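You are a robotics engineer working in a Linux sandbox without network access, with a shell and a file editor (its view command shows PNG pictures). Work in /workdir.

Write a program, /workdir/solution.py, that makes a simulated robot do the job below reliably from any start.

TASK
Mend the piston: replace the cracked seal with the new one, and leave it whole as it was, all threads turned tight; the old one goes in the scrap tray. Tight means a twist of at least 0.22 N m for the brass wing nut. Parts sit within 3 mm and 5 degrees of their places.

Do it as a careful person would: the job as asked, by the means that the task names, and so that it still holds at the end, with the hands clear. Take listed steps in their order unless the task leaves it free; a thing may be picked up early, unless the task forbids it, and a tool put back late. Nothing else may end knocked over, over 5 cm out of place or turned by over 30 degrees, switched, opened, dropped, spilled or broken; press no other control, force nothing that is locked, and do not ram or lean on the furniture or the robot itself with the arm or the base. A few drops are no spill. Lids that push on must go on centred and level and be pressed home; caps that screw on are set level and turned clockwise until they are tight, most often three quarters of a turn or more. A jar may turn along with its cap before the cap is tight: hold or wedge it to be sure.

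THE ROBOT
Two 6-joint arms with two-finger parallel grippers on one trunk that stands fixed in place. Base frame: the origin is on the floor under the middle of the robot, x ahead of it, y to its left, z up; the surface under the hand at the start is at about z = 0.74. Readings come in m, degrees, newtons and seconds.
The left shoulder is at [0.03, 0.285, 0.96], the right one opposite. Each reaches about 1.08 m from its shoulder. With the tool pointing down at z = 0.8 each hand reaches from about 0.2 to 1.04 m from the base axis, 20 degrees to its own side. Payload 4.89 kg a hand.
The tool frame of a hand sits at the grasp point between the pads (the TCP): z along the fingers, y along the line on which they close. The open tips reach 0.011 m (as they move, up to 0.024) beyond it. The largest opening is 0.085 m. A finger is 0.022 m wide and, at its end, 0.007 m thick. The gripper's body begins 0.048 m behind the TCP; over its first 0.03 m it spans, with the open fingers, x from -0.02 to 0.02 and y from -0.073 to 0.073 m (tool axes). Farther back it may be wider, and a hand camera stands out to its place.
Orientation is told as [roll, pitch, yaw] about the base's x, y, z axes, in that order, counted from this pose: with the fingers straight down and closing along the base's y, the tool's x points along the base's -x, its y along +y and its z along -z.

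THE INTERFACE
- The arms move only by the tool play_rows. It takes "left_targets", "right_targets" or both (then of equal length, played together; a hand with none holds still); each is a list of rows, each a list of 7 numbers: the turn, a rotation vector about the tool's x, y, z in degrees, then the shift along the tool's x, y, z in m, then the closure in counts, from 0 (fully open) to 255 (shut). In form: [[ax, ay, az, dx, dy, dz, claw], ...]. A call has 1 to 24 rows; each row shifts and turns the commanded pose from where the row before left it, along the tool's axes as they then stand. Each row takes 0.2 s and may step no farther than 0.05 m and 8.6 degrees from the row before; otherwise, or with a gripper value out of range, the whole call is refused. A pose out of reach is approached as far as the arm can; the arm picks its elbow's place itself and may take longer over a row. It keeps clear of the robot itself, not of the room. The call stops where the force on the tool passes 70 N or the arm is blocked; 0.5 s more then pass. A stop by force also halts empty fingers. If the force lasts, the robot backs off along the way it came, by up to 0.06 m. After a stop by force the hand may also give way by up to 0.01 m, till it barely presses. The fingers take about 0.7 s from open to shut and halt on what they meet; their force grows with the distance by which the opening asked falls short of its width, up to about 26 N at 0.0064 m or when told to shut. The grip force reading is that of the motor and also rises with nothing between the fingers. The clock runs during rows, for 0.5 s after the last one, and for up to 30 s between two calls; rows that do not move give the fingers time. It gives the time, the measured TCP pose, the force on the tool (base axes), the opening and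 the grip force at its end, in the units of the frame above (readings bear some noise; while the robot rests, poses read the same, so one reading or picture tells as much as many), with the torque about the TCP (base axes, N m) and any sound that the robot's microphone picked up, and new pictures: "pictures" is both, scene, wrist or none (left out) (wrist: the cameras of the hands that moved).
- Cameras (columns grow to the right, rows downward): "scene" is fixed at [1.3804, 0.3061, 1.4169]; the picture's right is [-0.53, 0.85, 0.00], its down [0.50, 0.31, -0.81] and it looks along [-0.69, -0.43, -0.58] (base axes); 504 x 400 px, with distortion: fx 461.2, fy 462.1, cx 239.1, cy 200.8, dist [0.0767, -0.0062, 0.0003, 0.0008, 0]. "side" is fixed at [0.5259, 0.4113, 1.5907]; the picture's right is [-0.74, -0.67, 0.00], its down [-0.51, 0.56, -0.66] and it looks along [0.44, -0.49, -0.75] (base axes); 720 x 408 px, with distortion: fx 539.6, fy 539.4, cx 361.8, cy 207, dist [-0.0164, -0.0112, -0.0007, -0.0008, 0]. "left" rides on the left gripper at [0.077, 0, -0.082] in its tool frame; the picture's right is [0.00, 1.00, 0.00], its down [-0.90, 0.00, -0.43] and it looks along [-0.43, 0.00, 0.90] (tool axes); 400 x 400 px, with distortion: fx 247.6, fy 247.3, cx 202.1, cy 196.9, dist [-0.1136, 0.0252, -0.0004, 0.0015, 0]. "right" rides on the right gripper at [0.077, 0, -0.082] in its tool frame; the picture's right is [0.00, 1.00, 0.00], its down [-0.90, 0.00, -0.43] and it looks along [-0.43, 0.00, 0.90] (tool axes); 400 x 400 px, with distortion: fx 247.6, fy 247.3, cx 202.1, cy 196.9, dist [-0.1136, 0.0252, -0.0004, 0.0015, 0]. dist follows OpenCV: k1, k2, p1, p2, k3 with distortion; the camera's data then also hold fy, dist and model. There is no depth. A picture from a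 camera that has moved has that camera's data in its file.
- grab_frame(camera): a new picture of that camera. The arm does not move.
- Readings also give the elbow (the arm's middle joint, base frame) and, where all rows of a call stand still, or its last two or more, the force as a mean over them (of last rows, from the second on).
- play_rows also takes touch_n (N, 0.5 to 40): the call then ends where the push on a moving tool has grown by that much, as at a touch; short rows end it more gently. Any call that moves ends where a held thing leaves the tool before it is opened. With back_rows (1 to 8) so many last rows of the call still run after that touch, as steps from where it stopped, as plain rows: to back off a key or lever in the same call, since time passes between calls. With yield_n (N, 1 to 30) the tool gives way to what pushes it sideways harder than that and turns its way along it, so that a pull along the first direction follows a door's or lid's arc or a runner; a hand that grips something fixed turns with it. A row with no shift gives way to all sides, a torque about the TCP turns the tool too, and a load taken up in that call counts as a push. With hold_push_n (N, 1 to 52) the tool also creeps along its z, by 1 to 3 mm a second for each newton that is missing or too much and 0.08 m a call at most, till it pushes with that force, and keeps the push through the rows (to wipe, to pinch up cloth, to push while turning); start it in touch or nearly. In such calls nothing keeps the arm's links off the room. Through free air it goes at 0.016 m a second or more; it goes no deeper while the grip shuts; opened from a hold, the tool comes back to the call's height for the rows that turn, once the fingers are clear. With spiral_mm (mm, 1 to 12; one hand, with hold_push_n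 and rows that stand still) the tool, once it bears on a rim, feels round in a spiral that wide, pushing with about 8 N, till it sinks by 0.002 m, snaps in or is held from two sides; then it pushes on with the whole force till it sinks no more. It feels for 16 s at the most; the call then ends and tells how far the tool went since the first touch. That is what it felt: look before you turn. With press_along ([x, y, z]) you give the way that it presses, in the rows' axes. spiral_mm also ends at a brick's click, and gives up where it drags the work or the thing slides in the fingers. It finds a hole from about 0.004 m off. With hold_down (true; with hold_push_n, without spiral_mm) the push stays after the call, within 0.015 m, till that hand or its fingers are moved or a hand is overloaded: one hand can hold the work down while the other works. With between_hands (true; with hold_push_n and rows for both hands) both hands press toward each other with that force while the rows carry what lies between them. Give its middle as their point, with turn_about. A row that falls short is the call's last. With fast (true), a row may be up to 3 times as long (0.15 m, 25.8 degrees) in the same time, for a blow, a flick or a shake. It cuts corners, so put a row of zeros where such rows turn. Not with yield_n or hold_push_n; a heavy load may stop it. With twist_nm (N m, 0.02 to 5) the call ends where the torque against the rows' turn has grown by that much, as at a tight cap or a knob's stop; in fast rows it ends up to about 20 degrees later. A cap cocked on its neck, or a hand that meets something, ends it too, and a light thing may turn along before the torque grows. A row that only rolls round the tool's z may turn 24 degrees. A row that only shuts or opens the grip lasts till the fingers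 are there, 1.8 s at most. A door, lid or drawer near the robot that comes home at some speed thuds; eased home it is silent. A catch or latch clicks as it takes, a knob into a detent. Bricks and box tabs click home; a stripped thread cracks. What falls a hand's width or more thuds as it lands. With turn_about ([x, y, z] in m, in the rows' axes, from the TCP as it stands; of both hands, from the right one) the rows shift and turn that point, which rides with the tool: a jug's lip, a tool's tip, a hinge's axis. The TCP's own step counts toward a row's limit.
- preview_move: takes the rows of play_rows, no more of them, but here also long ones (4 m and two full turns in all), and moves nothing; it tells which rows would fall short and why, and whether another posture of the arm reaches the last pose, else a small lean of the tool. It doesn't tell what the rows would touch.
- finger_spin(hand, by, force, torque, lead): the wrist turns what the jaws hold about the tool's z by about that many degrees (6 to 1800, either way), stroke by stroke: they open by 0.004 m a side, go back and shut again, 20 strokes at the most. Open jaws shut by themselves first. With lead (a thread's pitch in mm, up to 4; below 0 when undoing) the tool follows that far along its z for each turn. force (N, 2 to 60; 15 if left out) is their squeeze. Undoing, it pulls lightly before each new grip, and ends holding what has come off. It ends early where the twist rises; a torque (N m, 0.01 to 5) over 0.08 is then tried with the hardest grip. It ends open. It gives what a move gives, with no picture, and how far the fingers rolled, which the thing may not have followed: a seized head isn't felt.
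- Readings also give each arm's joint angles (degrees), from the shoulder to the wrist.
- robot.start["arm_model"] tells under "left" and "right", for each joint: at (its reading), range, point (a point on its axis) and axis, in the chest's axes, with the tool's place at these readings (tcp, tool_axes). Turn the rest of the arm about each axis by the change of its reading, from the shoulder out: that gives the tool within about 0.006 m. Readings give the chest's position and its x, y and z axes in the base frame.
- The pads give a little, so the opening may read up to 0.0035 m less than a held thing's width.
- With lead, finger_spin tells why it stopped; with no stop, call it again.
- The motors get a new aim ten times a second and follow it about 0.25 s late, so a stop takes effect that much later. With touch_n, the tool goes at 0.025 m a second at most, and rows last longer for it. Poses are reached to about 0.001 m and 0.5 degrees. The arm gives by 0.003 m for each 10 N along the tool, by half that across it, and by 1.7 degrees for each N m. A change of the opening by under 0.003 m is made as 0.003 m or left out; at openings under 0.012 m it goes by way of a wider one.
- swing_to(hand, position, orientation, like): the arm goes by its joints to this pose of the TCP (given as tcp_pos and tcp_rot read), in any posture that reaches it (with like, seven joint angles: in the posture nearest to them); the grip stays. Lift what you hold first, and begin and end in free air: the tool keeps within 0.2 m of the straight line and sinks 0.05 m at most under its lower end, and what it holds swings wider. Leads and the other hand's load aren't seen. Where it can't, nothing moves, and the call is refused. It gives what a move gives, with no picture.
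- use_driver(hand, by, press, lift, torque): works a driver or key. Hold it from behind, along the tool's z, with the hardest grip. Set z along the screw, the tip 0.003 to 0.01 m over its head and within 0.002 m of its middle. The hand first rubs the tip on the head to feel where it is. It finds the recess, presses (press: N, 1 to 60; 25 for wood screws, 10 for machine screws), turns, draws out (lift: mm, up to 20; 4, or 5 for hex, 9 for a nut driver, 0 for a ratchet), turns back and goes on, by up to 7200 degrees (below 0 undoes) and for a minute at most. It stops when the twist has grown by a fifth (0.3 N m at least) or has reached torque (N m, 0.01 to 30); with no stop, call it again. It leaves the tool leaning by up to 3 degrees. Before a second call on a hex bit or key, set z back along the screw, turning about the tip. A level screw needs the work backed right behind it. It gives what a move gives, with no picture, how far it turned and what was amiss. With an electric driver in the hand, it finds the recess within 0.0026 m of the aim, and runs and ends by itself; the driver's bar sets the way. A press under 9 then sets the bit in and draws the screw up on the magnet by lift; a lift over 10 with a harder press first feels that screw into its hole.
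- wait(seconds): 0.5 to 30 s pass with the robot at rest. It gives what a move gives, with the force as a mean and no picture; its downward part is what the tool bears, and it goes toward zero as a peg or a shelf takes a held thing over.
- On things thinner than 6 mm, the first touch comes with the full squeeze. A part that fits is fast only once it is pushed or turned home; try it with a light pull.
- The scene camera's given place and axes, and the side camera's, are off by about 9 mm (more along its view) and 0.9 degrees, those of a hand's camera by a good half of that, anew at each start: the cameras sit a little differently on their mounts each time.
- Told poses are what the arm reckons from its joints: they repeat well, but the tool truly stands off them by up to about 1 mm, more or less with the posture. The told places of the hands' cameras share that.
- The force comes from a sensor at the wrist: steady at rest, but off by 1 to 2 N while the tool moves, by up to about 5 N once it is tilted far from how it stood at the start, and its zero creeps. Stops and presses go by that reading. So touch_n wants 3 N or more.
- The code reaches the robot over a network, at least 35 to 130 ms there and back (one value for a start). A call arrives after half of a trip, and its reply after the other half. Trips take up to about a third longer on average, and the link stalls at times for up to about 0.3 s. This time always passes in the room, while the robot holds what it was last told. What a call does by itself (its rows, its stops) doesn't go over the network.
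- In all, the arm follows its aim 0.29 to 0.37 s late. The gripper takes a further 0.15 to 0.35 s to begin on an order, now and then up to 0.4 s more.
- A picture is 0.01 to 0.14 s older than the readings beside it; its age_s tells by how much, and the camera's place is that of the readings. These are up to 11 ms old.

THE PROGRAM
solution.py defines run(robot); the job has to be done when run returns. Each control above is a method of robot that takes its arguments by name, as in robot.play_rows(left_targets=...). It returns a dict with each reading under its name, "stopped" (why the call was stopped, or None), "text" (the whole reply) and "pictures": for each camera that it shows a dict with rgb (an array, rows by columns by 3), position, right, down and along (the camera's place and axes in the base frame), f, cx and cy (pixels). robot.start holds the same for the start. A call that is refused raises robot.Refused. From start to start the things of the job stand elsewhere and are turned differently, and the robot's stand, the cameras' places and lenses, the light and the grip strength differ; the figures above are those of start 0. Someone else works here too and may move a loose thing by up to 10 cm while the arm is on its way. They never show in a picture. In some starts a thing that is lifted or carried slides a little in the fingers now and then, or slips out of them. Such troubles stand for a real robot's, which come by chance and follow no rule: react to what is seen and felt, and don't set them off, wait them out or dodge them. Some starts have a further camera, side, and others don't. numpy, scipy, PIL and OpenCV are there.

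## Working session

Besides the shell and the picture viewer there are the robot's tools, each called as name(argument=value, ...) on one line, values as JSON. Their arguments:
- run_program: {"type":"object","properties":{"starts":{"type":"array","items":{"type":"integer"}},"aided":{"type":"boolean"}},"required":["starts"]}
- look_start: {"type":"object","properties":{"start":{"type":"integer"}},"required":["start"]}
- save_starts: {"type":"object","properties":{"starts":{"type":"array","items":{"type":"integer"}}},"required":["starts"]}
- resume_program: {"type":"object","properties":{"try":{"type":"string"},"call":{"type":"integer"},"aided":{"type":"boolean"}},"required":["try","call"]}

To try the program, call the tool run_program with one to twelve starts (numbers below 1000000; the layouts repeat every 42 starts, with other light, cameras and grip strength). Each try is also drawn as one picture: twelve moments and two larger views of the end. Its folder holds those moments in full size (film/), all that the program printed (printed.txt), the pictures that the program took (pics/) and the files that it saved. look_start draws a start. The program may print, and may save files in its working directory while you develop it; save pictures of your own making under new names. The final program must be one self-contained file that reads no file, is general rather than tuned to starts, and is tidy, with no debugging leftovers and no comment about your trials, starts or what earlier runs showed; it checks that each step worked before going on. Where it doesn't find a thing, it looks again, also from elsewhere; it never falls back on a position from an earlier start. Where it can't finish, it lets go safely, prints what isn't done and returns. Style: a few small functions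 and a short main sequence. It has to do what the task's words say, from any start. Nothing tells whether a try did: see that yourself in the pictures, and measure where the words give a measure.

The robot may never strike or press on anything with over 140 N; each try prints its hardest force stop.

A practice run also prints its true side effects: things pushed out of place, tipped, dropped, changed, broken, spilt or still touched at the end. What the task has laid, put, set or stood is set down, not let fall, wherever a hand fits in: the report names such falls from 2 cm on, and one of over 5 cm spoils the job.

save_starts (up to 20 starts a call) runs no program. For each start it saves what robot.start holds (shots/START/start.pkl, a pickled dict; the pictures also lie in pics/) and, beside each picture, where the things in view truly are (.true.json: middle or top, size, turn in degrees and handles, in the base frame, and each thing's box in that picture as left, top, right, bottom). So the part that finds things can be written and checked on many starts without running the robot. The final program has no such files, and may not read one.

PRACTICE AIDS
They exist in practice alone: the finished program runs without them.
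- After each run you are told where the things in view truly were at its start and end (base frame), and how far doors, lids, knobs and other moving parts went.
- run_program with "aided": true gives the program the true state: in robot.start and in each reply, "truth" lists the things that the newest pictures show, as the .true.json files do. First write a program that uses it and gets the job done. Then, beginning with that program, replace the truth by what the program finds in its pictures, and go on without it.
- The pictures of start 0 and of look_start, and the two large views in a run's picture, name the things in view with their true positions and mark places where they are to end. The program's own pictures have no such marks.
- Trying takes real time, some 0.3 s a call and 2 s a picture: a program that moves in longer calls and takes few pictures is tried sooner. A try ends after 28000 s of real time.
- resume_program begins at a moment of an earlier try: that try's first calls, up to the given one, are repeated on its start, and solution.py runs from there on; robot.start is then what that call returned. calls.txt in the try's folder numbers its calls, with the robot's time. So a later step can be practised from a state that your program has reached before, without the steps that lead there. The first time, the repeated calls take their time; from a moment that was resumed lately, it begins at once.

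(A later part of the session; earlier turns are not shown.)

```bash
cd /workdir && sed -n 420,760p dev/sol.py
```

```text
        local = moved(np.linalg.inv(tool), obstacles)[:, None]
        gaps = np.linalg.norm(local - np.clip(local, blocks[:, 0], blocks[:, 1]), axis=2)
        return gaps.min() > margin and np.linalg.norm(obstacles[:, None] - arm, axis=2).min() > ARM_RADIUS + margin

    def fits(self, tool, *room):
        """Whether the arm can take this pose and come to it from above."""
        return all(self.clear(frame, *room) for frame in (tool, (tool + lifted(tool)) / 2, lifted(tool)))

    def look(self):
        view = View(self.robot.grab_frame(camera=self.side)['pictures'][self.side], self.mount)
        view.hide([moved(self.tool, grid(*block)) for block in hand_blocks(self.width)[:-2]], border=6)
        return view

    def play(self, poses, **options):
        """Go through the poses, one row each; returns whether all were played."""
        claw = round(np.clip((FULLY_OPEN - self.opening) / 0.000334, 0, 255))
        for first in range(0, len(poses), 24):
            rows, start = [], self.aim
            for frame in poses[first:first + 24]:
                change = np.linalg.solve(self.aim, frame)
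                turn = Rotation.from_matrix(change[:3, :3]).as_rotvec(degrees=True).round(1)
                change[:3] = np.c_[Rotation.from_rotvec(turn, degrees=True).as_matrix(), change[:3, 3].round(4)]
                rows.append([*turn.tolist(), *change[:3, 3].tolist(), claw])
                self.aim = self.aim @ change  # rows count in 0.1 mm and 0.1 degrees; the next one makes up the rest
            self.read(self.robot.play_rows(**{self.side + '_targets': rows}, **options))
            stopped = self.stopped
            if 'line' in stopped:
                self.aim = raised(start, self.tool[2, 3] - start[2, 3])
            elif stopped or 'hold_push_n' in options:
                self.aim = self.tool
            if self.held and 'left the tool' in stopped:
                self.pause()
            if self.held and self.width < 0.002:
                self.held = None
                raise Slipped
            if stopped:
                return False
        return True

    def pause(self):
        self.play([self.aim] * 2)

    def path(self, *goals, step=0.035):
        poses, start = [], self.coordinates(self.aim)
        for end in map(self.coordinates, goals):
            count = np.ceil(max(np.linalg.norm((end - start)[:3]) / step, np.abs(end - start)[3:].sum() / 7.5) - 1e-3)
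            poses += [tool_pose(at[:3], *at[3:]) for at in np.linspace(start, end, int(count) + 1)[1:]]
            start = end
        return poses

    def descend(self, height, touch=4):
        """Go straight down to a height or until something is touched; returns the height reached."""
        goal = raised(self.aim, height - self.aim[2, 3])
        self.play(self.path(goal, step=0.005) + [goal], touch_n=touch)
        return self.tool[2, 3]

    def rise(self):
        self.play(self.path(lifted(self.aim), step=0.02))

    def open(self, opening):
        self.held, self.opening = None, opening
        self.play([self.aim])

    def shut(self):
        self.open(0)

    def let_go(self):
        self.open(self.width + LETTING_GO)
        self.rise()

    def hold(self, part, frame):
        self.held, self.grip, self.held_width = part, np.linalg.solve(self.tool, frame), self.width
        self.grip[1, 3] = 0  # the closing fingers centre it


# ------------------------------------------------------------------------------------------- bench

class Bench:
    """The working hand and where things were last seen."""

    def __init__(self, robot):
        self.hand, self.idle = Hand(robot, 'left'), Hand(robot, 'right')
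        self.main = self.hand  # the one that works on the stud
        self.places = {}
        self.edge = None  # outline of the table, as far as it has been seen
        self.wings = None  # yaw of the nut as it was found
        self.thread = 0.0  # how far the nut had to turn to come off

    @property
    def stud(self):
        return self.places[PISTON][:2, 3]

    def within(self, thing, xy):
        local = moved(np.linalg.inv(self.places[thing]), (*xy, TABLE_Z))
        return bool((abs(local[:2]) < thing.points[:, :2].max(0)).all())

    def surface(self, xy):
        levels = {PISTON: PLATE_Z, TRAY: TABLE_Z + 0.004}
        return max([TABLE_Z] + [z for thing, z in levels.items() if thing in self.places and self.within(thing, xy)])

    def obstacles(self, but=None, hand=None):
        """Points on all that is in the way of the working hand, or of the hand given."""
        other = self.hand if hand is self.idle else self.idle
        box = other.parked[:3, 3] + grid((-0.08, -0.08, -0.02), (0.08, 0.08, 0.28), 0.05)
        return np.vstack([box] + [moved(frame, thing.points) for thing, frame in self.places.items() if thing is not but])

    def route(self, goal):
        """Poses that lead to a goal: over low things unless it is close by, around tall ones, and within reach."""
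        hand, obstacles, routes = self.hand, self.obstacles(), []
        change = np.abs(hand.coordinates(goal) - hand.coordinates(hand.aim))
        if change[:2].max() < 0.02 and change[3:].max() < 20:
            return hand.path(goal)
        ends = lifted(hand.aim), lifted(goal)
        for pull, lift in sorted(product((0, 0.1, 0.2, 0.3), (0, 0.06, 0.14)), key=sum):
            detour = [pose((*pull * (hand.shoulder[:2] - end[:2, 3]), lift * (end[2, 3] < 1))) @ end for end in ends]
            poses = hand.path(ends[0], *detour, ends[1], goal)
            faults = sum(not hand.clear(tool, [hand.width, hand.opening], margin, obstacles)
                         for tool in poses if tool[2, 3] > CARRY_Z - 0.001 for margin in (0, 0.015))
            routes.append((faults, poses))
            if not faults:
                break
        return min(routes, key=lambda route: route[0])[1]

    def travel(self, goal):
        """Go to a pose in free air and see to it that the tool gets there."""
        for tolerance in (0.0013, 0.002, 0.003):
            self.hand.play(self.route(goal) + [goal])
            if np.linalg.norm(self.hand.tool[:3, 3] - goal[:3, 3]) < tolerance:
                return
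            self.hand.aim = self.hand.tool
        raise Failure('the arm does not get where it is sent')

    def view_of(self, xy, distance, yaw=0, tilt=0):
        """Point the hand at a place on the table, as nearly from that side as it can; returns its view in a list."""
        obstacles, inward = self.obstacles(), self.hand.shoulder[:2] - xy
        choices = product(range(-180, 180, 30), TILTS, (0, 0.025, 0.05))
        for turn, lean, short in sorted(choices, key=lambda c: abs(c[0]) + abs(c[1] - tilt) + 500 * c[2]):
            place = xy + short * inward / np.linalg.norm(inward)
            tool = tool_pose((*place, TABLE_Z), yaw + turn, lean) @ pose((0, 0, -distance))
            if self.hand.fits(tool, [FULLY_OPEN], 0.02, obstacles):
                self.hand.opening = FULLY_OPEN
                self.travel(tool)
                return [self.hand.look()]
        return []

    def spot(self, thing, views):
        """Note where the views show a thing, leaving out all other things; returns whether they do."""
        self.places.pop(thing, None)
        views = [copy(view) for view in views]
        for view, (other, frame) in product(views, self.places.items()):
            if other is not TRAY or thing is SPACER:
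                view.hide([moved(frame, piece) for piece in (other.pieces[1:] + [CROWN] if other is PISTON else other.pieces)])
        frame = find(thing, views, self.surface) if views else None
        if frame is not None and np.linalg.norm(frame[:2, 3] - self.stud) < 0.42:
            self.places[thing] = frame
        return thing in self.places

    def search(self, thing):
        """Look for a thing where it was last, then all around the piston; returns whether it was found."""
        stops = [(self.places[thing][:2, 3], 0.2, 0)] if thing in self.places else []
        stops += [(self.stud + offset, 0.29, yaw) for offset, yaw in (
            ((-0.08, 0), 0), ((0.08, 0), -90), ((-0.1, 0), -90), ((0.05, 0.03), 90), ((-0.25, -0.1), 0), ((0.2, 0.05), 0))]
        return any(self.spot(thing, self.view_of(*stop)) for stop in stops)

    def free_spots(self, hand, shunned):
        """Bare places where that hand can work, best first: near the piston and far from the table's edge."""
        obstacles, costs = self.obstacles(hand=hand), {}
        taken = np.vstack([obstacles[:, :2], *shunned])
        for offset in grid((-0.3, -0.18), (0.09, 0.18), 0.0301):
            xy = self.stud + offset
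            inside = cv2.pointPolygonTest(self.edge, tuple(xy), True)
            room = np.linalg.norm(taken - xy, axis=1).min()
            if inside > 0.06 and room > 0.05:
                cramped = not hand.fits(tool_pose((*xy, TABLE_Z + 0.025), 0), [FULLY_OPEN], 0.01, obstacles)
                costs[tuple(xy)] = (np.linalg.norm(offset) - min(inside, 0.17) - 3 * min(room, 0.08)
                                    + cramped + (not hand.reaches(xy + (0.01, 0))))
        return sorted(costs, key=costs.get)


def calibrate_hand(bench, views=()):
    """Look at the piston from several sides and calibrate the working hand on it; returns the views."""
    hand, plate, views = bench.hand, bench.places[PISTON], list(views)
    for distance in (0.18, 0.21):
        for turn, tilt in ((90, 0), (0, 0), (-90, 0), (-90, -20)):
            views += bench.view_of(bench.stud, distance, wrap(yaw_of(plate), 180) + turn, tilt)
        solved = calibrate(views, plate)
        if solved:
            hand.mount, hand.plate = solved
            bench.places[PISTON] = hand.plate
            return views
    raise Failure("the bolts of the piston's plate are not to be seen")


def use(bench, hand):
    """Go on with this hand."""
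    if hand is not bench.hand:
        bench.travel(bench.hand.parked)
        bench.hand, bench.idle = hand, bench.hand
        if hand.plate is None:
            calibrate_hand(bench)
        bench.places[PISTON] = hand.plate


def overview(bench):
    """A view of the table from high up, and a rough pose of the piston's plate."""
    for xy in ((0.76, 0), (0.66, 0.08), (0.7, -0.1)):
        bench.travel(tool_pose((*xy, 1.07), 0))
        view = bench.hand.look()
        plate = find(PISTON, [view])
        if plate is not None:
            return view, plate
    raise Failure('the piston is not to be seen')


def survey(bench):
    """Find the piston and what stands around it, and choose the hand that works on it."""
    bench.idle.play(bench.idle.path(bench.idle.parked))
    view, bench.places[PISTON] = overview(bench)
    bench.spot(LEAFLET, [view])
    views = calibrate_hand(bench, [view])
    bench.spot(LEAFLET, [view])
    green = [view.on_level(np.argwhere(view.table)[::20, ::-1], TABLE_Z) for view in views if view.table.any()]
    bench.edge = cv2.convexHull(np.vstack(green)[:, :2].astype(np.float32))
    bench.wings = wing_yaw(views[1:], (*bench.stud, NUT.seat))
    for thing in (TRAY, NEW_SEAL):
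        if not (bench.spot(thing, [view]) or bench.search(thing)):
            raise Failure(f'the {thing.name} is not to be seen')
    if not bench.hand.reaches(bench.stud):
        bench.main = bench.idle


# --------------------------------------------------------------------------- picking and placing

@dataclass
class Grasp:
    tool: np.ndarray
    width: float  # of the part between the pads
    opening: float
    exact: bool = True  # the part is upright and the pads meet parallel sides of it


def upright_tilt(grip):
    """The tilt of the tool at which a part that is held like this stands upright."""
    return np.degrees(np.arctan2(grip[0, 2], -grip[2, 2]))


def grasp_pose(part, frame, yaw, tilt):
    """The tool's pose for a grip on a part, and the part's width there. Low parts go to the pads' lower corner."""
    points, slope = moved(frame, part.points), np.radians(tilt)
    upright = frame[2, 2] > 0.9
    middle = moved(frame, (0, 0, part.grip + 0.007 if upright else part.waist))
    floor = points[:, 2].min() + (part.grip if upright else 0.001)
    aside = 0.005 * np.sign(tilt) * (middle[2] - floor < 0.0065)
    depth = min((middle[2] - floor - (0.011 - abs(aside)) * abs(np.sin(slope))) / np.cos(slope), 0.008)
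    tips = tool_pose(middle, yaw, tilt) @ pose((aside, 0, depth))
    width = 2 * abs((points[points[:, 2] > floor] - middle) @ tips[:3, 1]).max()
    return tips @ pose((0, 0, -finger_reach(width))), width


def choose_grasp(bench, part, frame, tilt=0, ignore=None):
    """The best grip that there is room for: at the wanted tilt, else one from which the part can be stood up."""
    upright, any_way = frame[2, 2] > 0.9, not part.period and abs(frame[2, 2]) > 0.9
    across = 0 if any_way else np.degrees(np.arctan2(frame[1, 0], frame[0, 0])) + (0 if upright else 90)
    ranked = []
    for turn, lean in product(YAWS, TILTS):
        tool, width = grasp_pose(part, frame, across + turn, lean)
        square = any_way or turn % 180 == 0
        ideal = upright_tilt(np.linalg.solve(tool, frame))
        cost = (abs(wrap(across + turn)) / 10 + abs(lean - tilt) / 2 + 40 * (upright and lean != tilt)
                + (ideal - np.clip(ideal, min(TILTS), max(STEEP_TILTS))) ** 2 / 100 + 300 * (not square))
        ranked += [(cost + extra, margin, Grasp(tool, width, min(width + room, FULLY_OPEN), square and upright))
                   for room, margin, extra in ((0.026, 0.006, 0), (LETTING_GO, 0.005, 15), (LETTING_GO, 0.002, 30))]
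    obstacles = bench.obstacles(but=ignore or part)
    return next((grasp for _, margin, grasp in sorted(ranked, key=lambda entry: entry[0])
                 if bench.hand.fits(grasp.tool, [grasp.opening, grasp.width], margin, obstacles)), None)


def take(bench, part, frame, grasp):
    """Go down around a part and shut; returns whether it is held as planned."""
    hand = bench.hand
    hand.opening = grasp.opening
    bench.travel(raised(grasp.tool, 0.05))
    if hand.descend(grasp.tool[2, 3]) < grasp.tool[2, 3] + 0.003:
        hand.shut()
        if -0.004 < hand.width - grasp.width < 0.002 or not grasp.exact and hand.width > 0.6 * grasp.width:
            hand.hold(part, frame)
            return True
        hand.open(grasp.opening)
    hand.rise()
    return False


def release_poses(bench, spots):
    """Tool poses that set the held part down on one of the spots, as nearly upright as can be, best first."""
    hand, obstacles = bench.hand, bench.obstacles()
    ideal = upright_tilt(hand.grip)
    tilts = sorted(TILTS + STEEP_TILTS, key=lambda tilt: abs(tilt - ideal))
    choices = sorted(product(enumerate(spots), YAWS), key=lambda c: c[0][0] + abs(c[1]) / 5)
    for tilt, (margin, gap), ((_, xy), yaw) in product(tilts[:4], ((0.006, 0), (0.002, 0), (0.002, GAP)), choices):
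        tool = tool_pose((0, 0, 0), yaw, tilt)
        points = moved(tool @ hand.grip, hand.held.points)
        lowest = min(points[:, 2].min(), moved(tool, grid(*hand_blocks(hand.width)[0]))[:, 2].min())
        tool[:3, 3] = *(xy - points.mean(0)[:2]), bench.surface(xy) - lowest
        if hand.fits(raised(tool, gap), [hand.width + LETTING_GO], margin, obstacles):
            yield xy, tool


def set_down(bench, spots):
    """Set the held part down on the first spot that proves to be free; returns whether one did."""
    hand, part, blocked = bench.hand, bench.hand.held, []
    for xy, tool in release_poses(bench, spots):
        if all(np.linalg.norm(np.subtract(xy, other)) > 0.05 for other in blocked):
            bench.travel(raised(tool, 0.035))
            if hand.descend(tool[2, 3] - 0.01) < tool[2, 3] + GAP + 0.003 or len(blocked) > 1:
                bench.places[part] = hand.load
                hand.let_go()
                return True
            blocked.append(xy)
    return False


def put_aside(bench, hand=None, shunned=()):
    """Set the held part down where the main hand, or the one given, can pick it up again."""
    if not set_down(bench, bench.free_spots(hand or bench.main, shunned)):
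        raise Failure(f'there is no room to set the {bench.hand.held.name} down')


def pick_up(bench, part, grasp, tilt):
    """Look at a loose part from just above this grip, correct the grip and lift the part; returns the grip made."""
    hand, before = bench.hand, bench.places[part]
    hand.opening = FULLY_OPEN
    bench.travel(raised(grasp.tool, 0.075))
    if not bench.spot(part, [hand.look()]) or np.linalg.norm(bench.places[part][:3, 3] - before[:3, 3]) > 0.015:
        return None
    grasp = choose_grasp(bench, part, bench.places[part], tilt)
    if grasp is None or not take(bench, part, bench.places[part], grasp):
        return None
    del bench.places[part]
    hand.rise()
    return grasp
```

```bash
cd /workdir && sed -n 760,1100p dev/sol.py; cat dev/wrap.py; cat dev/ev.sh; cat dev/lk8.py; cat dev/lk.py
```

```text
def fetch(bench, part, tilt=0):
    """Pick a loose part up squarely at that tilt of the tool. It may first have to be stood up or moved."""
    hand, shunned = bench.hand, []
    for _ in range(2 * TRIES):
        if part not in bench.places and not bench.search(part):
            raise Failure(f'the {part.name} is not to be seen')
        grasp = choose_grasp(bench, part, bench.places[part], tilt)
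        if grasp is None and bench.hand is not hand:
            raise Failure(f'neither hand has room to grip the {part.name}')
        if grasp is None:
            use(bench, bench.idle)
        elif grasp := pick_up(bench, part, grasp, tilt):
            if bench.hand is hand and grasp.exact and abs(upright_tilt(hand.grip) - tilt) < 3:
                return
            if grasp.exact:
                shunned.append(grasp.tool[:2, 3])
            put_aside(bench, hand, shunned)
            use(bench, hand)
    raise Failure(f'the {part.name} does not let itself be picked up')


# ----------------------------------------------------------------------------------------- the nut

def wing_yaw(views, position):
    return max(range(-90, 90, 2), key=lambda yaw: likeness(NUT, pose(position, yaw), views))


def turn_to(bench, yaw, step=22.5, pitch=PITCH, **options):
    """Turn the hand about the stud to a yaw, following the thread; returns the angle turned."""
    hand = bench.hand
    axis, start = pose((*bench.stud - hand.aim[:2, 3], 0)) @ hand.aim, hand.yaw
    angles = np.linspace(0, start - yaw, 1 + max(int(np.ceil(abs(yaw - start) / step - 0.01)), 1))[1:]
    hand.play([axis @ pose((0, 0, angle * pitch / 360), angle) @ np.linalg.inv(axis) @ hand.aim for angle in angles],
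              **options)
    return abs(hand.yaw - start)


def grip_nut(bench, height, yaw):
    """Come from above and grip the hub of the nut on the stud, with the pads along its wings."""
    frame = pose((*bench.stud, height), yaw)
    tool, width = grasp_pose(NUT, frame, yaw, 0)
    if not take(bench, NUT, frame, Grasp(tool, width, NUT_CLEARANCE)):
        raise Failure('the wing nut is not where it should be')


def turn_back(bench, angle):
    """Open the fingers wide enough to pass the wings and turn the hand by that angle."""
    hand = bench.hand
    height, yaw = hand.aim[2, 3], hand.yaw
    hand.open(NUT_CLEARANCE)
    bench.travel(tool_pose((*bench.stud, height), yaw))
    turn_to(bench, yaw + angle, pitch=0)


def regrip(bench, angle):
    hand, frame = bench.hand, bench.hand.load
    turn_back(bench, angle)
    hand.shut()
    if not 0.016 < hand.width < 0.023:
        raise Failure('the wing nut is not where it should be')
    hand.hold(NUT, frame)


def threaded(hand):
    """Pull lightly on the held nut; returns whether the thread holds it down."""
    aim, height = hand.aim, hand.tool[2, 3]
    hand.play([raised(aim, height - aim[2, 3] + 0.005)] * 3)
    holds = hand.tool[2, 3] < height + 0.0025
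    if holds:
        hand.play([aim])
    return holds


def unscrew(bench):
    hand = bench.hand
    heading = hand.heading(tool_pose((*bench.stud, 0), 0))
    height, wings = NUT.seat, bench.wings
    if bench.thread:
        height = THREAD_Z
        wings = wing_yaw(bench.view_of(bench.stud, 0.18, 90) + bench.view_of(bench.stud, 0.18), (*bench.stud, height))
    grip_nut(bench, height, heading + wrap(wings - heading, 180))
    for _ in range(MOST_STROKES):
        bench.thread += turn_to(bench, heading + 90)
        if not threaded(hand):
            return hand.rise()
        regrip(bench, -180)
    raise Failure('the wing nut does not come off')


def pull_tight(bench, end):
    """Push the nut on by its wings, since its hub slides in the pads; returns the angle turned until it was tight."""
    hand, turned = bench.hand, 0
    hand.open(WING_GAP)
    while hand.twist < TIGHT:
        if turned > bench.thread + 360:
            raise Failure('the wing nut does not come tight')
        if hand.yaw < end - 30:
            turn_back(bench, 190)
            hand.open(WING_GAP)
        turned += turn_to(bench, hand.yaw - 3)
        hand.pause()
    return turned


def tighten(bench):
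    """Turn the held nut down its thread until it is tight; returns False if the thread does not take it."""
    hand = bench.hand
    end = hand.heading(tool_pose((*bench.stud, 0), 0)) - 90
    hand.play([raised(hand.aim, -0.001)])
    turned = turn_to(bench, end, step=7.5, twist_nm=SNUG)
    if not threaded(hand):
        return False
    for _ in range(MOST_STROKES):
        if hand.yaw < end + 10:
            regrip(bench, 180)
        turned += turn_to(bench, end, step=7.5, twist_nm=SNUG)
        if hand.stopped or hand.twist > SNUG:
            break
    if turned + pull_tight(bench, end) < bench.thread - 400:
        raise Failure('the wing nut jams above its seat')
    hand.open(NUT_CLEARANCE)
    hand.rise()
    return True


# ----------------------------------------------------------------------------------------- the job

def lift_off(bench, part, tilt=0):
    """Lift the topmost part off the stud."""
    use(bench, bench.main)
    if part is NUT:
        return unscrew(bench)
    frame = pose((*bench.stud, part.seat))
    grasp = choose_grasp(bench, part, frame, tilt, ignore=PISTON)
    if grasp is None or not take(bench, part, frame, grasp):
        raise Failure(f'the {part.name} cannot be gripped on the piston')
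    bench.hand.rise()


def remove(bench, part, hand=None):
    """Take a part off the piston and leave it on the table, for the main hand or the one given."""
    for _ in range(TRIES):
        try:
            lift_off(bench, part)
            return put_aside(bench, hand)
        except Slipped:
            if bench.search(part):
                return
    raise Failure(f'the {part.name} keeps slipping')


def tray_spots(bench):
    """Places for a seal on the tray's floor, from its middle outward."""
    offsets = sorted(grid((-0.027, -0.012, 0), (0.027, 0.012, 0), 0.014), key=np.linalg.norm)
    return [tuple(xy) for xy in moved(bench.places[TRAY], offsets)[:, :2]]


def tray_tilt(bench, seal):
    """The tilt of the tool at which the working hand has room to lay the seal in the tray, or None."""
    if not bench.search(TRAY):
        raise Failure('the scrap tray is not to be seen')
    obstacles = bench.obstacles(but=seal)
    for (margin, gap), tilt, xy, yaw in product(((0.007, 0), (0.004, 0), (0.004, GAP)), TILTS, tray_spots(bench), YAWS):
        tool, width = grasp_pose(seal, pose((*xy, bench.surface(xy) + gap)), yaw, tilt)
        if bench.hand.fits(tool, [width + LETTING_GO], margin, obstacles):
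            return tilt
    return None


def in_tray(bench, seal):
    views = bench.view_of(bench.places[seal][:2, 3], 0.2)
    return (all(bench.spot(thing, views) or bench.search(thing) for thing in (seal, TRAY))
            and bench.within(TRAY, bench.places[seal][:2, 3]))


def scrap(bench, seal):
    """Take the seal off the piston and lay it in the tray, by way of the other hand if need be."""
    for _ in range(TRIES):
        tilt = tray_tilt(bench, seal)
        if tilt is None:
            if seal not in bench.places:
                remove(bench, seal, bench.idle)
            use(bench, bench.idle)
            continue
        try:
            (fetch if seal in bench.places else lift_off)(bench, seal, tilt)
            if not set_down(bench, tray_spots(bench)):
                put_aside(bench)
            elif in_tray(bench, seal):
                return
        except Slipped:
            bench.search(seal)
    raise Failure(f'the {seal.name} does not stay in the tray')


def slide_on(bench):
    """Lower the held part over the stud and make it fast; returns whether that worked."""
    hand, part = bench.hand, bench.hand.held
    heading = hand.heading(tool_pose((*bench.stud, 0), 0))
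    yaw = heading + 45 + wrap(bench.wings + TIGHTENING - heading - 45, 180) if part is NUT else 0
    bench.travel(tool_pose((*bench.stud, STUD_Z + 0.008), yaw) @ pose(-hand.grip[:3, 3]))
    if abs(hand.width - hand.held_width) > 0.002:
        return False
    home = (THREAD_Z if part is NUT else part.seat) + hand.grip[2, 3]
    hand.descend(home - 0.004)
    if hand.load[2, 3] > STUD_Z - 0.0015 - 0.004 * (part is not NUT):
        hand.play([hand.aim] * 3, hold_push_n=5, spiral_mm=5)
        hand.descend(home - 0.004)
    if part is NUT:
        return tighten(bench)
    if hand.load[2, 3] > STUD_Z - 0.01:
        return False
    hand.let_go()
    return True


def seated(bench, part):
    """Press on a part's upper rim with the fingertips; returns whether it is there and home."""
    use(bench, bench.main)
    hand, rim = bench.hand, part.points[-1]
    hand.opening = max(2 * np.hypot(*rim[:2]) - 0.009, 0.016)
    height = part.seat + rim[2] + finger_reach(hand.opening)
    bench.travel(tool_pose((*bench.stud, CARRY_Z), 0))
    reached = hand.descend(height - 0.006, touch=8)
    hand.rise()
    return abs(reached - height) < 0.003


def refit(bench, part):
    """Bring a loose part onto the piston."""
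    for _ in range(TRIES):
        try:
            use(bench, bench.main)
            fetch(bench, part)
            if not slide_on(bench):
                bench.hand.rise()
                put_aside(bench)
            elif part is NUT or seated(bench, part):
                return
        except Slipped:
            if bench.search(part):
                continue
            if part is NUT:
                remove(bench, part)
            elif seated(bench, part):
                return
    raise Failure(f'the {part.name} does not go on')


def clear_away(bench):
    """Leave nothing in the hand and draw it back."""
    hand = bench.hand
    if hand.held and np.linalg.norm(hand.load[:3, 3] - (*bench.stud, THREAD_Z - 0.005)) > 0.01:
        put_aside(bench)
    hand.open(NUT_CLEARANCE)
    bench.travel(hand.parked)


def run(robot):
    bench = Bench(robot)
    steps = [(remove, NUT), (remove, SPACER), (remove, FOLLOWER), (scrap, OLD_SEAL),
             (refit, NEW_SEAL), (refit, FOLLOWER), (refit, SPACER), (refit, NUT)]
    try:
        survey(bench)
        while steps:
            step, part = steps[0]
            step(bench, part)
            steps.pop(0)
        print('The piston is mended.')
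    except (Failure, robot.Refused) as error:
        print(f'Stopped: {error}. Not done:', ', '.join(f'{step.__name__} the {part.name}' for step, part in steps))
    try:
        clear_away(bench)
    except (Failure, Slipped, robot.Refused) as error:
        print(f'The hand could not be drawn back: {error}')


# ======== development logging ========
import pickle as _pk, traceback as _tb
_LOG = open('log.txt', 'w'); _S = dict(t=0, truth=[], n=0, depth=0, calls=0)
_NAMES = {'new seal': 'new seal', 'cracked seal': 'cracked seal', 'follower': 'brass follower', 'spacer': 'steel spacer', 'wing nut': 'brass wing nut', 'scrap tray': 'scrap', 'leaflet': 'piston leaflet'}
def _log(*a): print('%6.1f c%d' % (_S['t'], _S['calls']), '  ' * _S['depth'], *a, file=_LOG, flush=True)
def _f(a, n=1): return '[' + ' '.join('%.*f' % (n, x) for x in np.ravel(a)) + ']'
class _Robot:
    def __init__(s, robot): s.r = robot; s.start = robot.start; s.Refused = robot.Refused
    def play_rows(s, **kw):
        r = s.r.play_rows(**kw); _S['t'] = r['time_s']; _S['calls'] += 1; _S['reply'] = r
        _S['extra'] = [l for l in r['text'].split('\n') if l and not l.startswith(('left', 'right', 'chest', 'time_s', 'truth'))]
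        return r
    def grab_frame(s, **kw):
        r = s.r.grab_frame(**kw); _S['truth'] = r.get('truth') or []; _S['pic'] = r['pictures'][kw['camera']]; _S['calls'] += 1
        return r
_play = Hand.play
def _logged_play(self, poses, **o):
    goal = poses[-1] if len(poses) else None
    try: return _play(self, poses, **o)
    finally:
        if goal is not None:
            r = _S['reply']; c = self.coordinates(self.tool)
            _log('play', self.side[0], len(poses), o or '', _f(c[:3] * 1000), _f(c[3:]), 'e', _f((self.tool - goal)[:3, 3] * 1000), 'F', _f(r[self.side + '_ft_force']), 'Mz %.2f w %.1f' % (r[self.side + '_moment'][2], self.width * 1000), 'q4 %.0f' % r[self.side + '_joint angles'][3], ' '.join(_S['extra'])[:330])
Hand.play = _logged_play
_look = Hand.look
def _logged_look(self):
    v = _look(self); _S['n'] += 1
    _pk.dump(dict(pic=_S['pic'], p=self.tool[:3, 3], R=self.tool[:3, :3], w=self.width, truth=_S['truth'], side=self.side, mount=self.mount), open('look%03d.pkl' % _S['n'], 'wb'))
    _log('look', _S['n']); return v
Hand.look = _logged_look
_spot = Bench.spot
def _logged_spot(self, thing, views):
    ok = _spot(self, thing, views); t = [x for x in _S['truth'] if x['name'] == _NAMES[thing.name]]; t = t[0] if t else None
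    true = t and (t.get('centre') or t.get('top'))
    if ok:
        fr = self.places[thing]; c = moved(fr, (0, 0, thing.points[:, 2].max() / 2))
        _log('SPOT', thing.name, '%.2f' % likeness(thing, fr, views), _f(c * 1000), 'tilt %.0f yaw %.0f' % (np.degrees(np.arccos(np.clip(fr[2, 2], -1, 1))), np.degrees(np.arctan2(fr[1, 0], fr[0, 0]))), t and ('err ' + _f((c - true) * 1000), t.get('tilt'), t.get('yaw')))
    else: _log('NOT SEEN', thing.name, t and (true, t.get('tilt')))
    return ok
Bench.spot = _logged_spot
def _wrap(name):
    fn = globals()[name]
    def inner(*a, **k):
        _log('>>', name, *[x.name for x in a if isinstance(x, Thing)]); _S['depth'] += 1
        try:
            r = fn(*a, **k)
            if name == 'calibrate_hand': _log('CAL', _f(a[0].stud * 1000), 'mount', _f(a[0].hand.mount[:3, 3] * 1000), [x['centre'] for x in _S['truth'] if 'nut' in x['name']])
            if name == 'survey': _log('WINGS', a[0].wings, 'edge', _f(a[0].edge.reshape(-1, 2).min(0), 2), _f(a[0].edge.reshape(-1, 2).max(0), 2))
            if isinstance(r, (bool, np.bool_)): _log('<<', name, r)
            return r
        except Slipped:
            _log('SLIPPED in', name); raise
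        except Failure as e:
            _log('FAILURE in', name, e); raise
        finally: _S['depth'] -= 1
    inner.__name__ = name; globals()[name] = inner
for _n in 'survey calibrate_hand remove scrap refit fetch pick_up take set_down slide_on seated tighten unscrew threaded in_tray clear_away'.split(): _wrap(_n)
_run = run
def run(robot):
    try: _run(_Robot(robot))
    except Exception: _log(_tb.format_exc()); raise
#!/bin/bash
# events and final twists of a run number
for d in runs/$1_start*; do
  echo "== $d twists: $(awk '/>> tighten/{q=1} /<< tighten/{q=0} q' $d/log.txt | grep 'play . 2 ' | tail -9 | sed 's/.*Mz \([-0-9.]*\) w \([0-9.]*\).*/\1/' | tr '\n' ' ')"
  grep "SLIPPED\|take False\|slide_on False\|seated False\|NOT SEEN\|in_tray False\|set_down False\|FAILURE\|Traceback\|spiral\|sound\|tighten False\|blocked\|leant" $d/log.txt | grep -v "SLIPPED in fetch" | awk '!(/leant/ && n++)' | cut -c1-${2:-150}
done
from lk import *
from feas3 import leaflet
def err(fr,L): 
    if fr is None: return 'none'
    e=np.linalg.solve(L,fr); return '%4.0f %4.0f %4.0f'%(e[0,3]*1000,e[1,3]*1000,np.degrees(np.arctan2(e[1,0],e[0,0])))
ims=[]
for d in sorted(glob.glob('runs/01[346]_*')):
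    run=d[5:]
    V=[lk(run,n,np.eye(4)) for n in range(1,6)]
    pl=find(PISTON,V[:1]); m,pl=calibrate(V,pl)
    T=[x for x in V if 'piston leaflet' in x.truth]
    L=tl(T[0]) if T else np.eye(4)
    for v in V: v.hide([moved(pl,p) for p in PISTON.pieces[1:]+[CROWN]])
    area=[int((v.masks['print']*v.seen).sum()) for v in V]
    W=sorted(V,key=lambda v:-(v.masks['print']*v.seen).sum()); t0=time.time()
    fr=find(LEAFLET,W)
    print(run,area,'true',['%.2f'%likeness(LEAFLET,L,[v]) for v in V],'| one',err(find(LEAFLET,V[:1]),L),'| all',err(fr,L),fr is not None and '%.2f'%likeness(LEAFLET,fr,W),'%.1fs'%(time.time()-t0),flush=True)
    if run in ('014_start22','014_start17'):
        for v in V: ims+=[draw(v,[(LEAFLET,fr)])]
montage(ims,5,'v/off.png')
import sys; sys.path[:0]=['.','dev']
from off import *
def lk(run,n,mount=None):
    f=glob.glob(f'runs/{run}/look{n:03d}.pkl')[0][:-4]
    d=pickle.load(open(f+'.pkl','rb'))
    return load(f,d['mount'] if mount is None else mount)
def tl(v):
    L=v.truth['piston leaflet']; return pose((*L['centre'][:2],TABLE_Z),L['yaw']-180)
if __name__=='__main__':
    ims=[]
    for run,mn in (('012_start4',6),('012_start28',None)):
        V=[lk(run,n) for n in range(1,6)]; pl=find(PISTON,V[:1]); m,pl=calibrate(V,pl); L=tl(V[3])
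        for v in (V[0],V[3],V[4]):
            ims+=[draw(v,[(LEAFLET,L)]),cv2.cvtColor((v.masks['print']*127+v.masks['steel']*127).astype(np.uint8),cv2.COLOR_GRAY2BGR)]; print(likeness(LEAFLET,L,[v]))
    montage(ims,6,'v/off.png')
```

```bash
cd /workdir && cat dev/off.py | head -60; cat dev/feas3.py; cat dev/feas4.py; ls runs; timeout 550 python3 dev/lk8.py
```

```text
import sys; sys.path[:0]=['.','dev']
import pickle, time, json, glob
from sol import *
from mont import montage
def load(f, mount=np.eye(4)):
    d=pickle.load(open(f+'.pkl','rb')); v=View(d['pic'],mount)
    T=np.eye(4); T[:3,:3]=d['R']; T[:3,3]=d['p']; v.tool=T
    v.hide([moved(T,grid(*b)) for b in hand_blocks(d['w'])[:-2]],border=6)
    v.truth={t['name']:t for t in d['truth'] or []}
    p=d['pic']; K=np.array([[p['f'],0,p['cx']],[0,p['fy'],p['cy']],[0,0,1]]); v.rgb=cv2.undistort(p['rgb'],K,np.array(p['dist']))
    return v
def draw(v, items, scale=1):
    im=v.rgb[:,:,::-1].copy(); im=(im*(0.6+0.4*v.seen[:,:,None])).astype(np.uint8)
    im=cv2.resize(im,None,fx=scale,fy=scale,interpolation=cv2.INTER_CUBIC)
    cs=cv2.findContours(cv2.resize(v.seen,None,fx=scale,fy=scale).astype(np.uint8),cv2.RETR_LIST,cv2.CHAIN_APPROX_NONE)[0]; cv2.drawContours(im,cs,-1,(255,255,0),1)
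    for th,fr in items:
        if fr is None: continue
        P,m=v.outline(th,fr)
        for p in P+[m]:
            if len(p)>2: cv2.polylines(im,[cv2.convexHull(np.round(np.clip((p+0.5)*scale-0.5,-5000,5000)*16).astype(np.int32))],True,(0,0,255),1,cv2.LINE_AA,4)
    return im
def true_of(s):
    th={}
    for f in glob.glob(f'shots/{s}/pics/*.true.json'):
        for t in json.load(open(f))['things']: th[t['name']]=t
    return th
if __name__=='__main__':
    ims=[]
    for s in [1,2,7,9,11,13,15,19,22,26,28,38]:
        d=f'runs/010_start{s}/'; t0=time.time(); T=true_of(s)
        o=load(d+'over'); plate=find(PISTON,[o],least=0.4); sc=likeness(PISTON,plate,[o])
        c=np.array(T['brass wing nut']['centre'][:2])
        right=s in (7,9,22,28)
        V=[load(d+n) for n in ['over2' if right else 'over','cal1','cal4','cal5','cal3']]
        mount,pl=calibrate(V,plate)
        n=[len(list(bolt_pixels(v,pl,3))) for v in V]
        res=[np.linalg.norm(v.project(moved(pl,BOLTS))[k]-px) for v in V for k,px in bolt_pixels(v,pl,3)]
        t1=time.time()
        leaf=find(LEAFLET,V[:1]+V[2:3]); tray=find(TRAY,V[:1])
        t2=time.time()
        nv=load(d+'near0',mount); seal=find(NEW_SEAL,[nv]); t3=time.time()
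        L=T.get('piston leaflet') or V[2].truth.get('piston leaflet')
        f=lambda a:np.round(np.array(a)*1000,1)
        print(s,'plate %.2f'%sc,f(plate[:2,3]-c),'cal',f(pl[:2,3]-c),'%.1f'%wrap(yaw_of(pl),180),n,'%.2f'%np.mean(res),f(mount[:3,3]),
              'leaf',None if leaf is None else ('%.2f'%likeness(LEAFLET,leaf,V[:1]+V[2:3]),L and (f(leaf[:2,3]-L['centre'][:2]),round(wrap(yaw_of(leaf)-L['yaw']+180)))),
              'tray',None if tray is None else ('%.2f'%likeness(TRAY,tray,V[:1]),f(tray[:2,3]-T['scrap']['top'][:2]),round(wrap(yaw_of(tray),180))),
              'seal',None if seal is None else ('%.2f'%likeness(NEW_SEAL,seal,[nv]),f(seal[:2,3]-nv.truth['new seal']['centre'][:2]),round(seal[2,2],1)),'t %.1f %.1f %.1f'%(t1-t0,t2-t1,t3-t2))
        ims+= [draw(V[0],[(PISTON,pl),(LEAFLET,leaf),(TRAY,tray)]),draw(V[2],[(PISTON,pl),(LEAFLET,leaf),(TRAY,tray)])]
    montage(ims[:15],5,'v/off.png')
import sys; sys.path[:0]=['.','dev']
import pickle, time, glob, json
from sol import *
from off import true_of
class R: pass
def leaflet(s):
    for k in (s,s+42):
        T=true_of(k) if k<48 else {}
        if 'piston leaflet' in T: return T['piston leaflet']
    for f in glob.glob(f'runs/*_start{s}/*.pkl'):
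        for t in pickle.load(open(f,'rb')).get('truth') or []:
            if t['name']=='piston leaflet': return t
def setup(s,side):
    r=R(); r.start=pickle.load(open(f'shots/{s}/start.pkl','rb')); b=Bench(r); T=true_of(s)
    c=np.array(T['brass wing nut']['centre'][:2])
    if side=='right': b.hand,b.idle=b.idle,b.hand
    b.idle.tool=b.idle.parked
    b.places[PISTON]=pose((*c,TABLE_Z)); b.places[TRAY]=pose((*T['scrap']['top'][:2],TABLE_Z)); b.places[NEW_SEAL]=pose((*T['new seal']['centre'][:2],TABLE_Z))
    L=leaflet(s)
    if L: b.places[LEAFLET]=pose((*L['centre'][:2],TABLE_Z),L['yaw']-180)
    b.edge=cv2.convexHull((c+grid((-0.35,-0.3),(0.3,0.2))).astype(np.float32))
    return b,c,L
if __name__=='__main__':
  for s in (0,3,7,8,9,12,17,18,22,28,32,33,39,1,40):
    for side in ('left','right'):
        b,c,L=setup(s,side); h=b.hand; ob=b.obstacles(but=PISTON)
        def ok(part,fr,ob,tilts): return [(t,[y for y in range(-180,180,15) if b.fits(grasp_pose(part,fr,y,t)[0],[0.063,0.054],0.002,ob)]) for t in tilts]
        f=lambda l:' '.join('%d:%s'%(t,('%d'%len(y) if len(y)>3 else y)) for t,y in l if y)
        mid=b.places[TRAY][:2,3]
        print(s,side,'d=%.3f'%np.linalg.norm(c-h.shoulder[:2]),L and (np.round(np.array(L['centre'][:2])-c,2),L['yaw']),'| stud',f(ok(OLD_SEAL,pose((*c,0.802)),ob,(0,))),'| seal',f(ok(NEW_SEAL,b.places[NEW_SEAL],b.obstacles(but=NEW_SEAL),(0,-10,-20,20))),
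           '| tray',f(ok(OLD_SEAL,OLD_SEAL.resting(*mid,0,0,b.surface(mid)),b.obstacles(),(-20,-25,-30,-35,-40,30,40,50))))
from feas3 import *
np.set_printoptions(suppress=True,linewidth=200)
for s in (list(map(int,sys.argv[1:])) or range(42)):
    b,c,L=setup(s,'left'); t0=time.time(); out=[s,'' if L else 'noleaf']
    def travel(goal,name=''):
        h=b.hand; ps=b.route(goal); ob=b.obstacles()
        bad=[(h.arm(p) is None) for p in ps if p[2,3]>0.914 and p[0,3]>0.46 and not h.clear(p,[h.width,h.opening],0.003,ob)]
        if bad: out.append('!%s:%d/%d(reach %d)'%(name,len(bad),len(ps),sum(bad)))
        h.aim=h.tool=goal
    def d(t): x=b.hand.coordinates(t); return '(%.2f %.2f y%d t%d)'%(x[0]-c[0],x[1]-c[1],round(x[3]),round(x[4]))
    b.travel=lambda g: travel(g,'view'); Hand.look=lambda self: None
    b.search=lambda t: b.view_of(b.places[t][:2,3],0.2)
    b.idle.aim=b.idle.parked
    b.hand.aim=tool_pose((0.76,0,1.07),0)
    def cal():
        for turn,tilt in ((90,0),(0,0),(-90,0),(-90,-20)): assert b.view_of(c,0.18,turn,tilt)
    def swap(): travel(b.hand.parked,'park'); b.hand,b.idle=b.idle,b.hand; out.append('SWAP'); cal()
    cal()
    if not b.hand.reaches(c): swap()
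    h=b.hand
    def grab(g,p,fr):
        h=b.hand; h.opening=g.opening; travel(raised(g.tool,0.05),'take '+p.name); h.tool=g.tool; h.width=g.width; h.opening=0; h.hold(p,fr); h.aim=lifted(g.tool)
    def off(p,tilt=0):
        fr=pose((*c,p.seat)); g=choose_grasp(b,p,fr,tilt,ignore=PISTON); grab(g,p,fr); return g
    def aside(p,fh):
        h=b.hand; sp=b.free_spots(fh,()); xy,t=next(release_poses(b,sp)); travel(raised(t,0.035),'aside '+p.name); b.places[p]=t@h.grip; h.aim=lifted(t); out.append(d(t).replace(' y0 t0',''))
    for p in (NUT,SPACER,FOLLOWER): off(p); aside(p,h)
    w=tray_tilt(b,OLD_SEAL)
    if w is None:
        off(OLD_SEAL); aside(OLD_SEAL,b.idle); swap(); w=tray_tilt(b,OLD_SEAL); g=choose_grasp(b,OLD_SEAL,b.places[OLD_SEAL],w); grab(g,OLD_SEAL,b.places.pop(OLD_SEAL))
    else: g=off(OLD_SEAL,w)
    x=next(release_poses(b,tray_spots(b)),None); travel(raised(x[1],0.035),'tray'); b.hand.aim=lifted(x[1]); b.view_of(np.array(x[0]),0.2); out+=['grip',d(g.tool)[-9:],'tray',d(x[1])]
    if b.hand is not h: swap()
    for p in (NEW_SEAL,FOLLOWER,SPACER,NUT):
        g=choose_grasp(b,p,b.places[p])
        if g is None: swap(); g=choose_grasp(b,p,b.places[p]); grab(g,p,b.places.pop(p)); aside(p,h); swap(); g=choose_grasp(b,p,b.places[p])
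        x=h.coordinates(g.tool)
        if abs(x[3])+abs(x[4])>1: out+=['%s y%d t%d o%d'%(p.name,round(x[3]),round(x[4]),g.opening*1000)]
        grab(g,p,b.places.pop(p)); travel(tool_pose((*c,0.9),0),'stud')
    travel(h.parked,'park')
    print(*out,'%.1fs'%(time.time()-t0),flush=True)
004_start2
005_start2
006_start2
007_start2
008_start10
008_start13
008_start4
008_start6
009_start4
010_start1
010_start11
010_start13
010_start15
010_start19
010_start2
010_start22
010_start26
010_start28
010_start38
010_start7
010_start9
011_start13
011_start2
011_start38
011_start9
012_start28
012_start4
013_start0
013_start1
013_start13
013_start2
013_start26
013_start28
013_start3
013_start32
013_start40
013_start7
014_start0
014_start12
014_start17
014_start18
014_start22
014_start26
014_start28
014_start33
014_start40
014_start7
014_start8
014_start9
015_start12
016_start52
016_start56
016_start57
016_start58
016_start61
016_start62
016_start63
016_start65
016_start66
016_start67
016_start69
016_start71
017_start63
018_start67
013_start0 [16709, 30425, 31006, 15340, 11988] true ['0.99', '0.73', '0.98', '0.79', '0.59'] | one    0   -1   -0 | all    1   -0   -0 0.82 8.7s
013_start1 [14562, 7742, 12106, 7243, 13322] true ['0.99', '0.00', '0.98', '0.00', '0.68'] | one   -3   -1   -1 | all none False 6.4s
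013_start13 [15115, 8987, 13174, 15995, 15537] true ['0.97', '0.00', '0.97', '0.95', '0.90'] | one    1   -1    0 | all    2   -2    0 0.84 8.8s
013_start2 [34063, 21386, 22373, 17229, 21516] true ['0.98', '0.62', '0.93', '0.85', '0.83'] | one   -2    1   -0 | all   -3   -0   -0 0.87 6.5s
013_start26 [28281, 18893, 21137, 25860, 15470] true ['0.99', '0.61', '0.65', '0.97', '0.65'] | one    1    1    1 | all    2    1    1 0.78 7.3s
013_start28 [23504, 34148, 27393, 22113, 13683] true ['0.99', '0.70', '0.82', '0.50', '0.55'] | one    0   -2    1 | all    0   -2    1 0.72 7.9s
013_start3 [14681, 8553, 13049, 14646, 13724] true ['0.98', '0.00', '0.95', '0.99', '0.87'] | one   -3   -2   -1 | all   -0   -2   -1 0.82 6.8s
013_start32 [10583, 7395, 16937, 22859, 16269] true ['0.96', '0.00', '0.90', '0.96', '0.99'] | one    1   -2    0 | all   -0   -2    0 0.85 7.4s
013_start40 [22014, 0, 0, 10012, 13655] true ['0.99', '0.00', '0.00', '0.93', '0.93'] | one    0   -0    0 | all   -1   -1   -0 0.89 8.1s
013_start7 [17422, 11999, 22127, 31880, 25925] true ['0.93', '0.85', '0.84', '0.79', '0.99'] | one   10   -1    0 | all   -1   -0    1 0.88 8.1s
014_start0 [16728, 30597, 31756, 12651, 12240] true ['0.99', '0.73', '0.99', '0.66', '0.60'] | one   -0   -1    0 | all    0   -1   -0 0.80 8.7s
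014_start12 [10993, 7526, 10913, 21722, 17275] true ['0.96', '0.00', '0.94', '0.77', '0.99'] | one   93    7    2 | all   -3    0   -1 0.80 7.4s
014_start17 [10866, 8936, 15937, 25160, 17608] true ['0.98', '0.00', '0.98', '0.72', '0.72'] | one   -1   -4   -0 | all -137  -45   19 0.71 6.8s
014_start18 [11696, 0, 16703, 15885, 19324] true ['0.97', '0.00', '0.96', '0.84', '0.98'] | one    1   -2   -1 | all   -1   -3   -0 0.95 6.0s
014_start22 [0, 8844, 6537, 21312, 13032] true ['0.00', '0.00', '0.95', '0.99', '0.86'] | one none | all    6   -2   -1 0.65 6.2s
014_start26 [28254, 19686, 21311, 24892, 13196] true ['0.99', '0.65', '0.67', '0.95', '0.55'] | one    1    1    1 | all    1    1    1 0.77 7.0s
014_start28 [23513, 34719, 27602, 21949, 13493] true ['0.99', '0.71', '0.82', '0.51', '0.54'] | one   -0   -2    0 | all   -0   -2    0 0.72 8.1s
014_start33 [12789, 1959, 9380, 15101, 15845] true ['0.96', '0.00', '0.89', '1.00', '1.00'] | one  110    1    1 | all   20    0    1 0.94 7.4s
014_start40 [22054, 0, 0, 9519, 14004] true ['0.99', '0.00', '0.00', '0.94', '0.93'] | one   -1    0    0 | all   -1   -0   -0 0.90 7.1s
014_start7 [17415, 11764, 21969, 24970, 25938] true ['0.93', '0.83', '0.83', '0.90', '0.98'] | one   10   -1    0 | all   -0   -0    1 0.90 7.2s
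014_start8 [20008, 45677, 40218, 34214, 17685] true ['0.99', '0.82', '1.00', '0.77', '0.71'] | one   -0   -1    0 | all    1    1    1 0.86 7.9s
014_start9 [8194, 22284, 25339, 23647, 25973] true ['0.98', '0.63', '0.94', '0.96', '0.99'] | one    1   -1    0 | all   -0   -1    0 0.90 8.3s
016_start52 [50387, 30402, 38551, 27199, 22214] true ['0.99', '0.86', '0.95', '0.99', '0.80'] | one    0    0   -0 | all   -0   -0    0 0.93 6.6s
016_start56 [29460, 0, 9013, 13186, 13167] true ['0.96', '0.00', '0.83', '0.84', '0.71'] | one    0    1    1 | all   -1   -0    0 0.86 6.9s
016_start57 [28339, 26061, 22322, 26109, 17795] true ['0.99', '0.58', '0.72', '0.74', '0.78'] | one    1   -1    1 | all    1   -0    1 0.76 7.7s
016_start58 [16260, 8397, 17451, 21514, 12310] true ['0.99', '0.00', '0.98', '0.90', '0.85'] | one   -0   -0   -0 | all    1   -1    0 0.79 7.7s
016_start61 [19215, 7715, 18419, 17469, 15806] true ['0.98', '0.00', '0.92', '0.99', '0.93'] | one    1    2    1 | all    1    2    1 0.85 6.7s
016_start62 [19893, 22767, 20755, 20873, 17376] true ['0.97', '0.61', '0.98', '0.72', '0.87'] | one   -2    5   -0 | all   -2   -1   -1 0.84 7.3s
016_start63 [27322, 0, 10703, 22763, 14018] true ['0.98', '0.00', '0.92', '0.91', '0.70'] | one   -3    0   -1 | all   -5   -1   -1 0.90 7.3s
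016_start65 [19532, 7166, 15839, 16325, 14586] true ['0.99', '0.00', '0.88', '0.86', '0.70'] | one    1   -1    0 | all -109   -3   -0 0.84 7.2s
016_start66 [30200, 7178, 18551, 23236, 14090] true ['1.00', '0.00', '0.88', '0.83', '0.76'] | one   -1   -0    0 | all  -14   -4    2 0.81 6.5s
016_start67 [26066, 7710, 6703, 21744, 14397] true ['0.95', '0.00', '0.99', '0.99', '1.00'] | one    8    0    0 | all    9    0    0 0.87 7.4s
016_start69 [34880, 7255, 13133, 15635, 15989] true ['0.99', '0.00', '0.99', '0.96', '0.99'] | one   -1    0   -0 | all   -1   -1   -0 0.91 7.5s
016_start71 [27715, 0, 0, 20484, 15064] true ['0.98', '0.00', '0.00', '0.98', '0.98'] | one   -1   -2    0 | all  -18   -4   -1 0.89 6.6s
```

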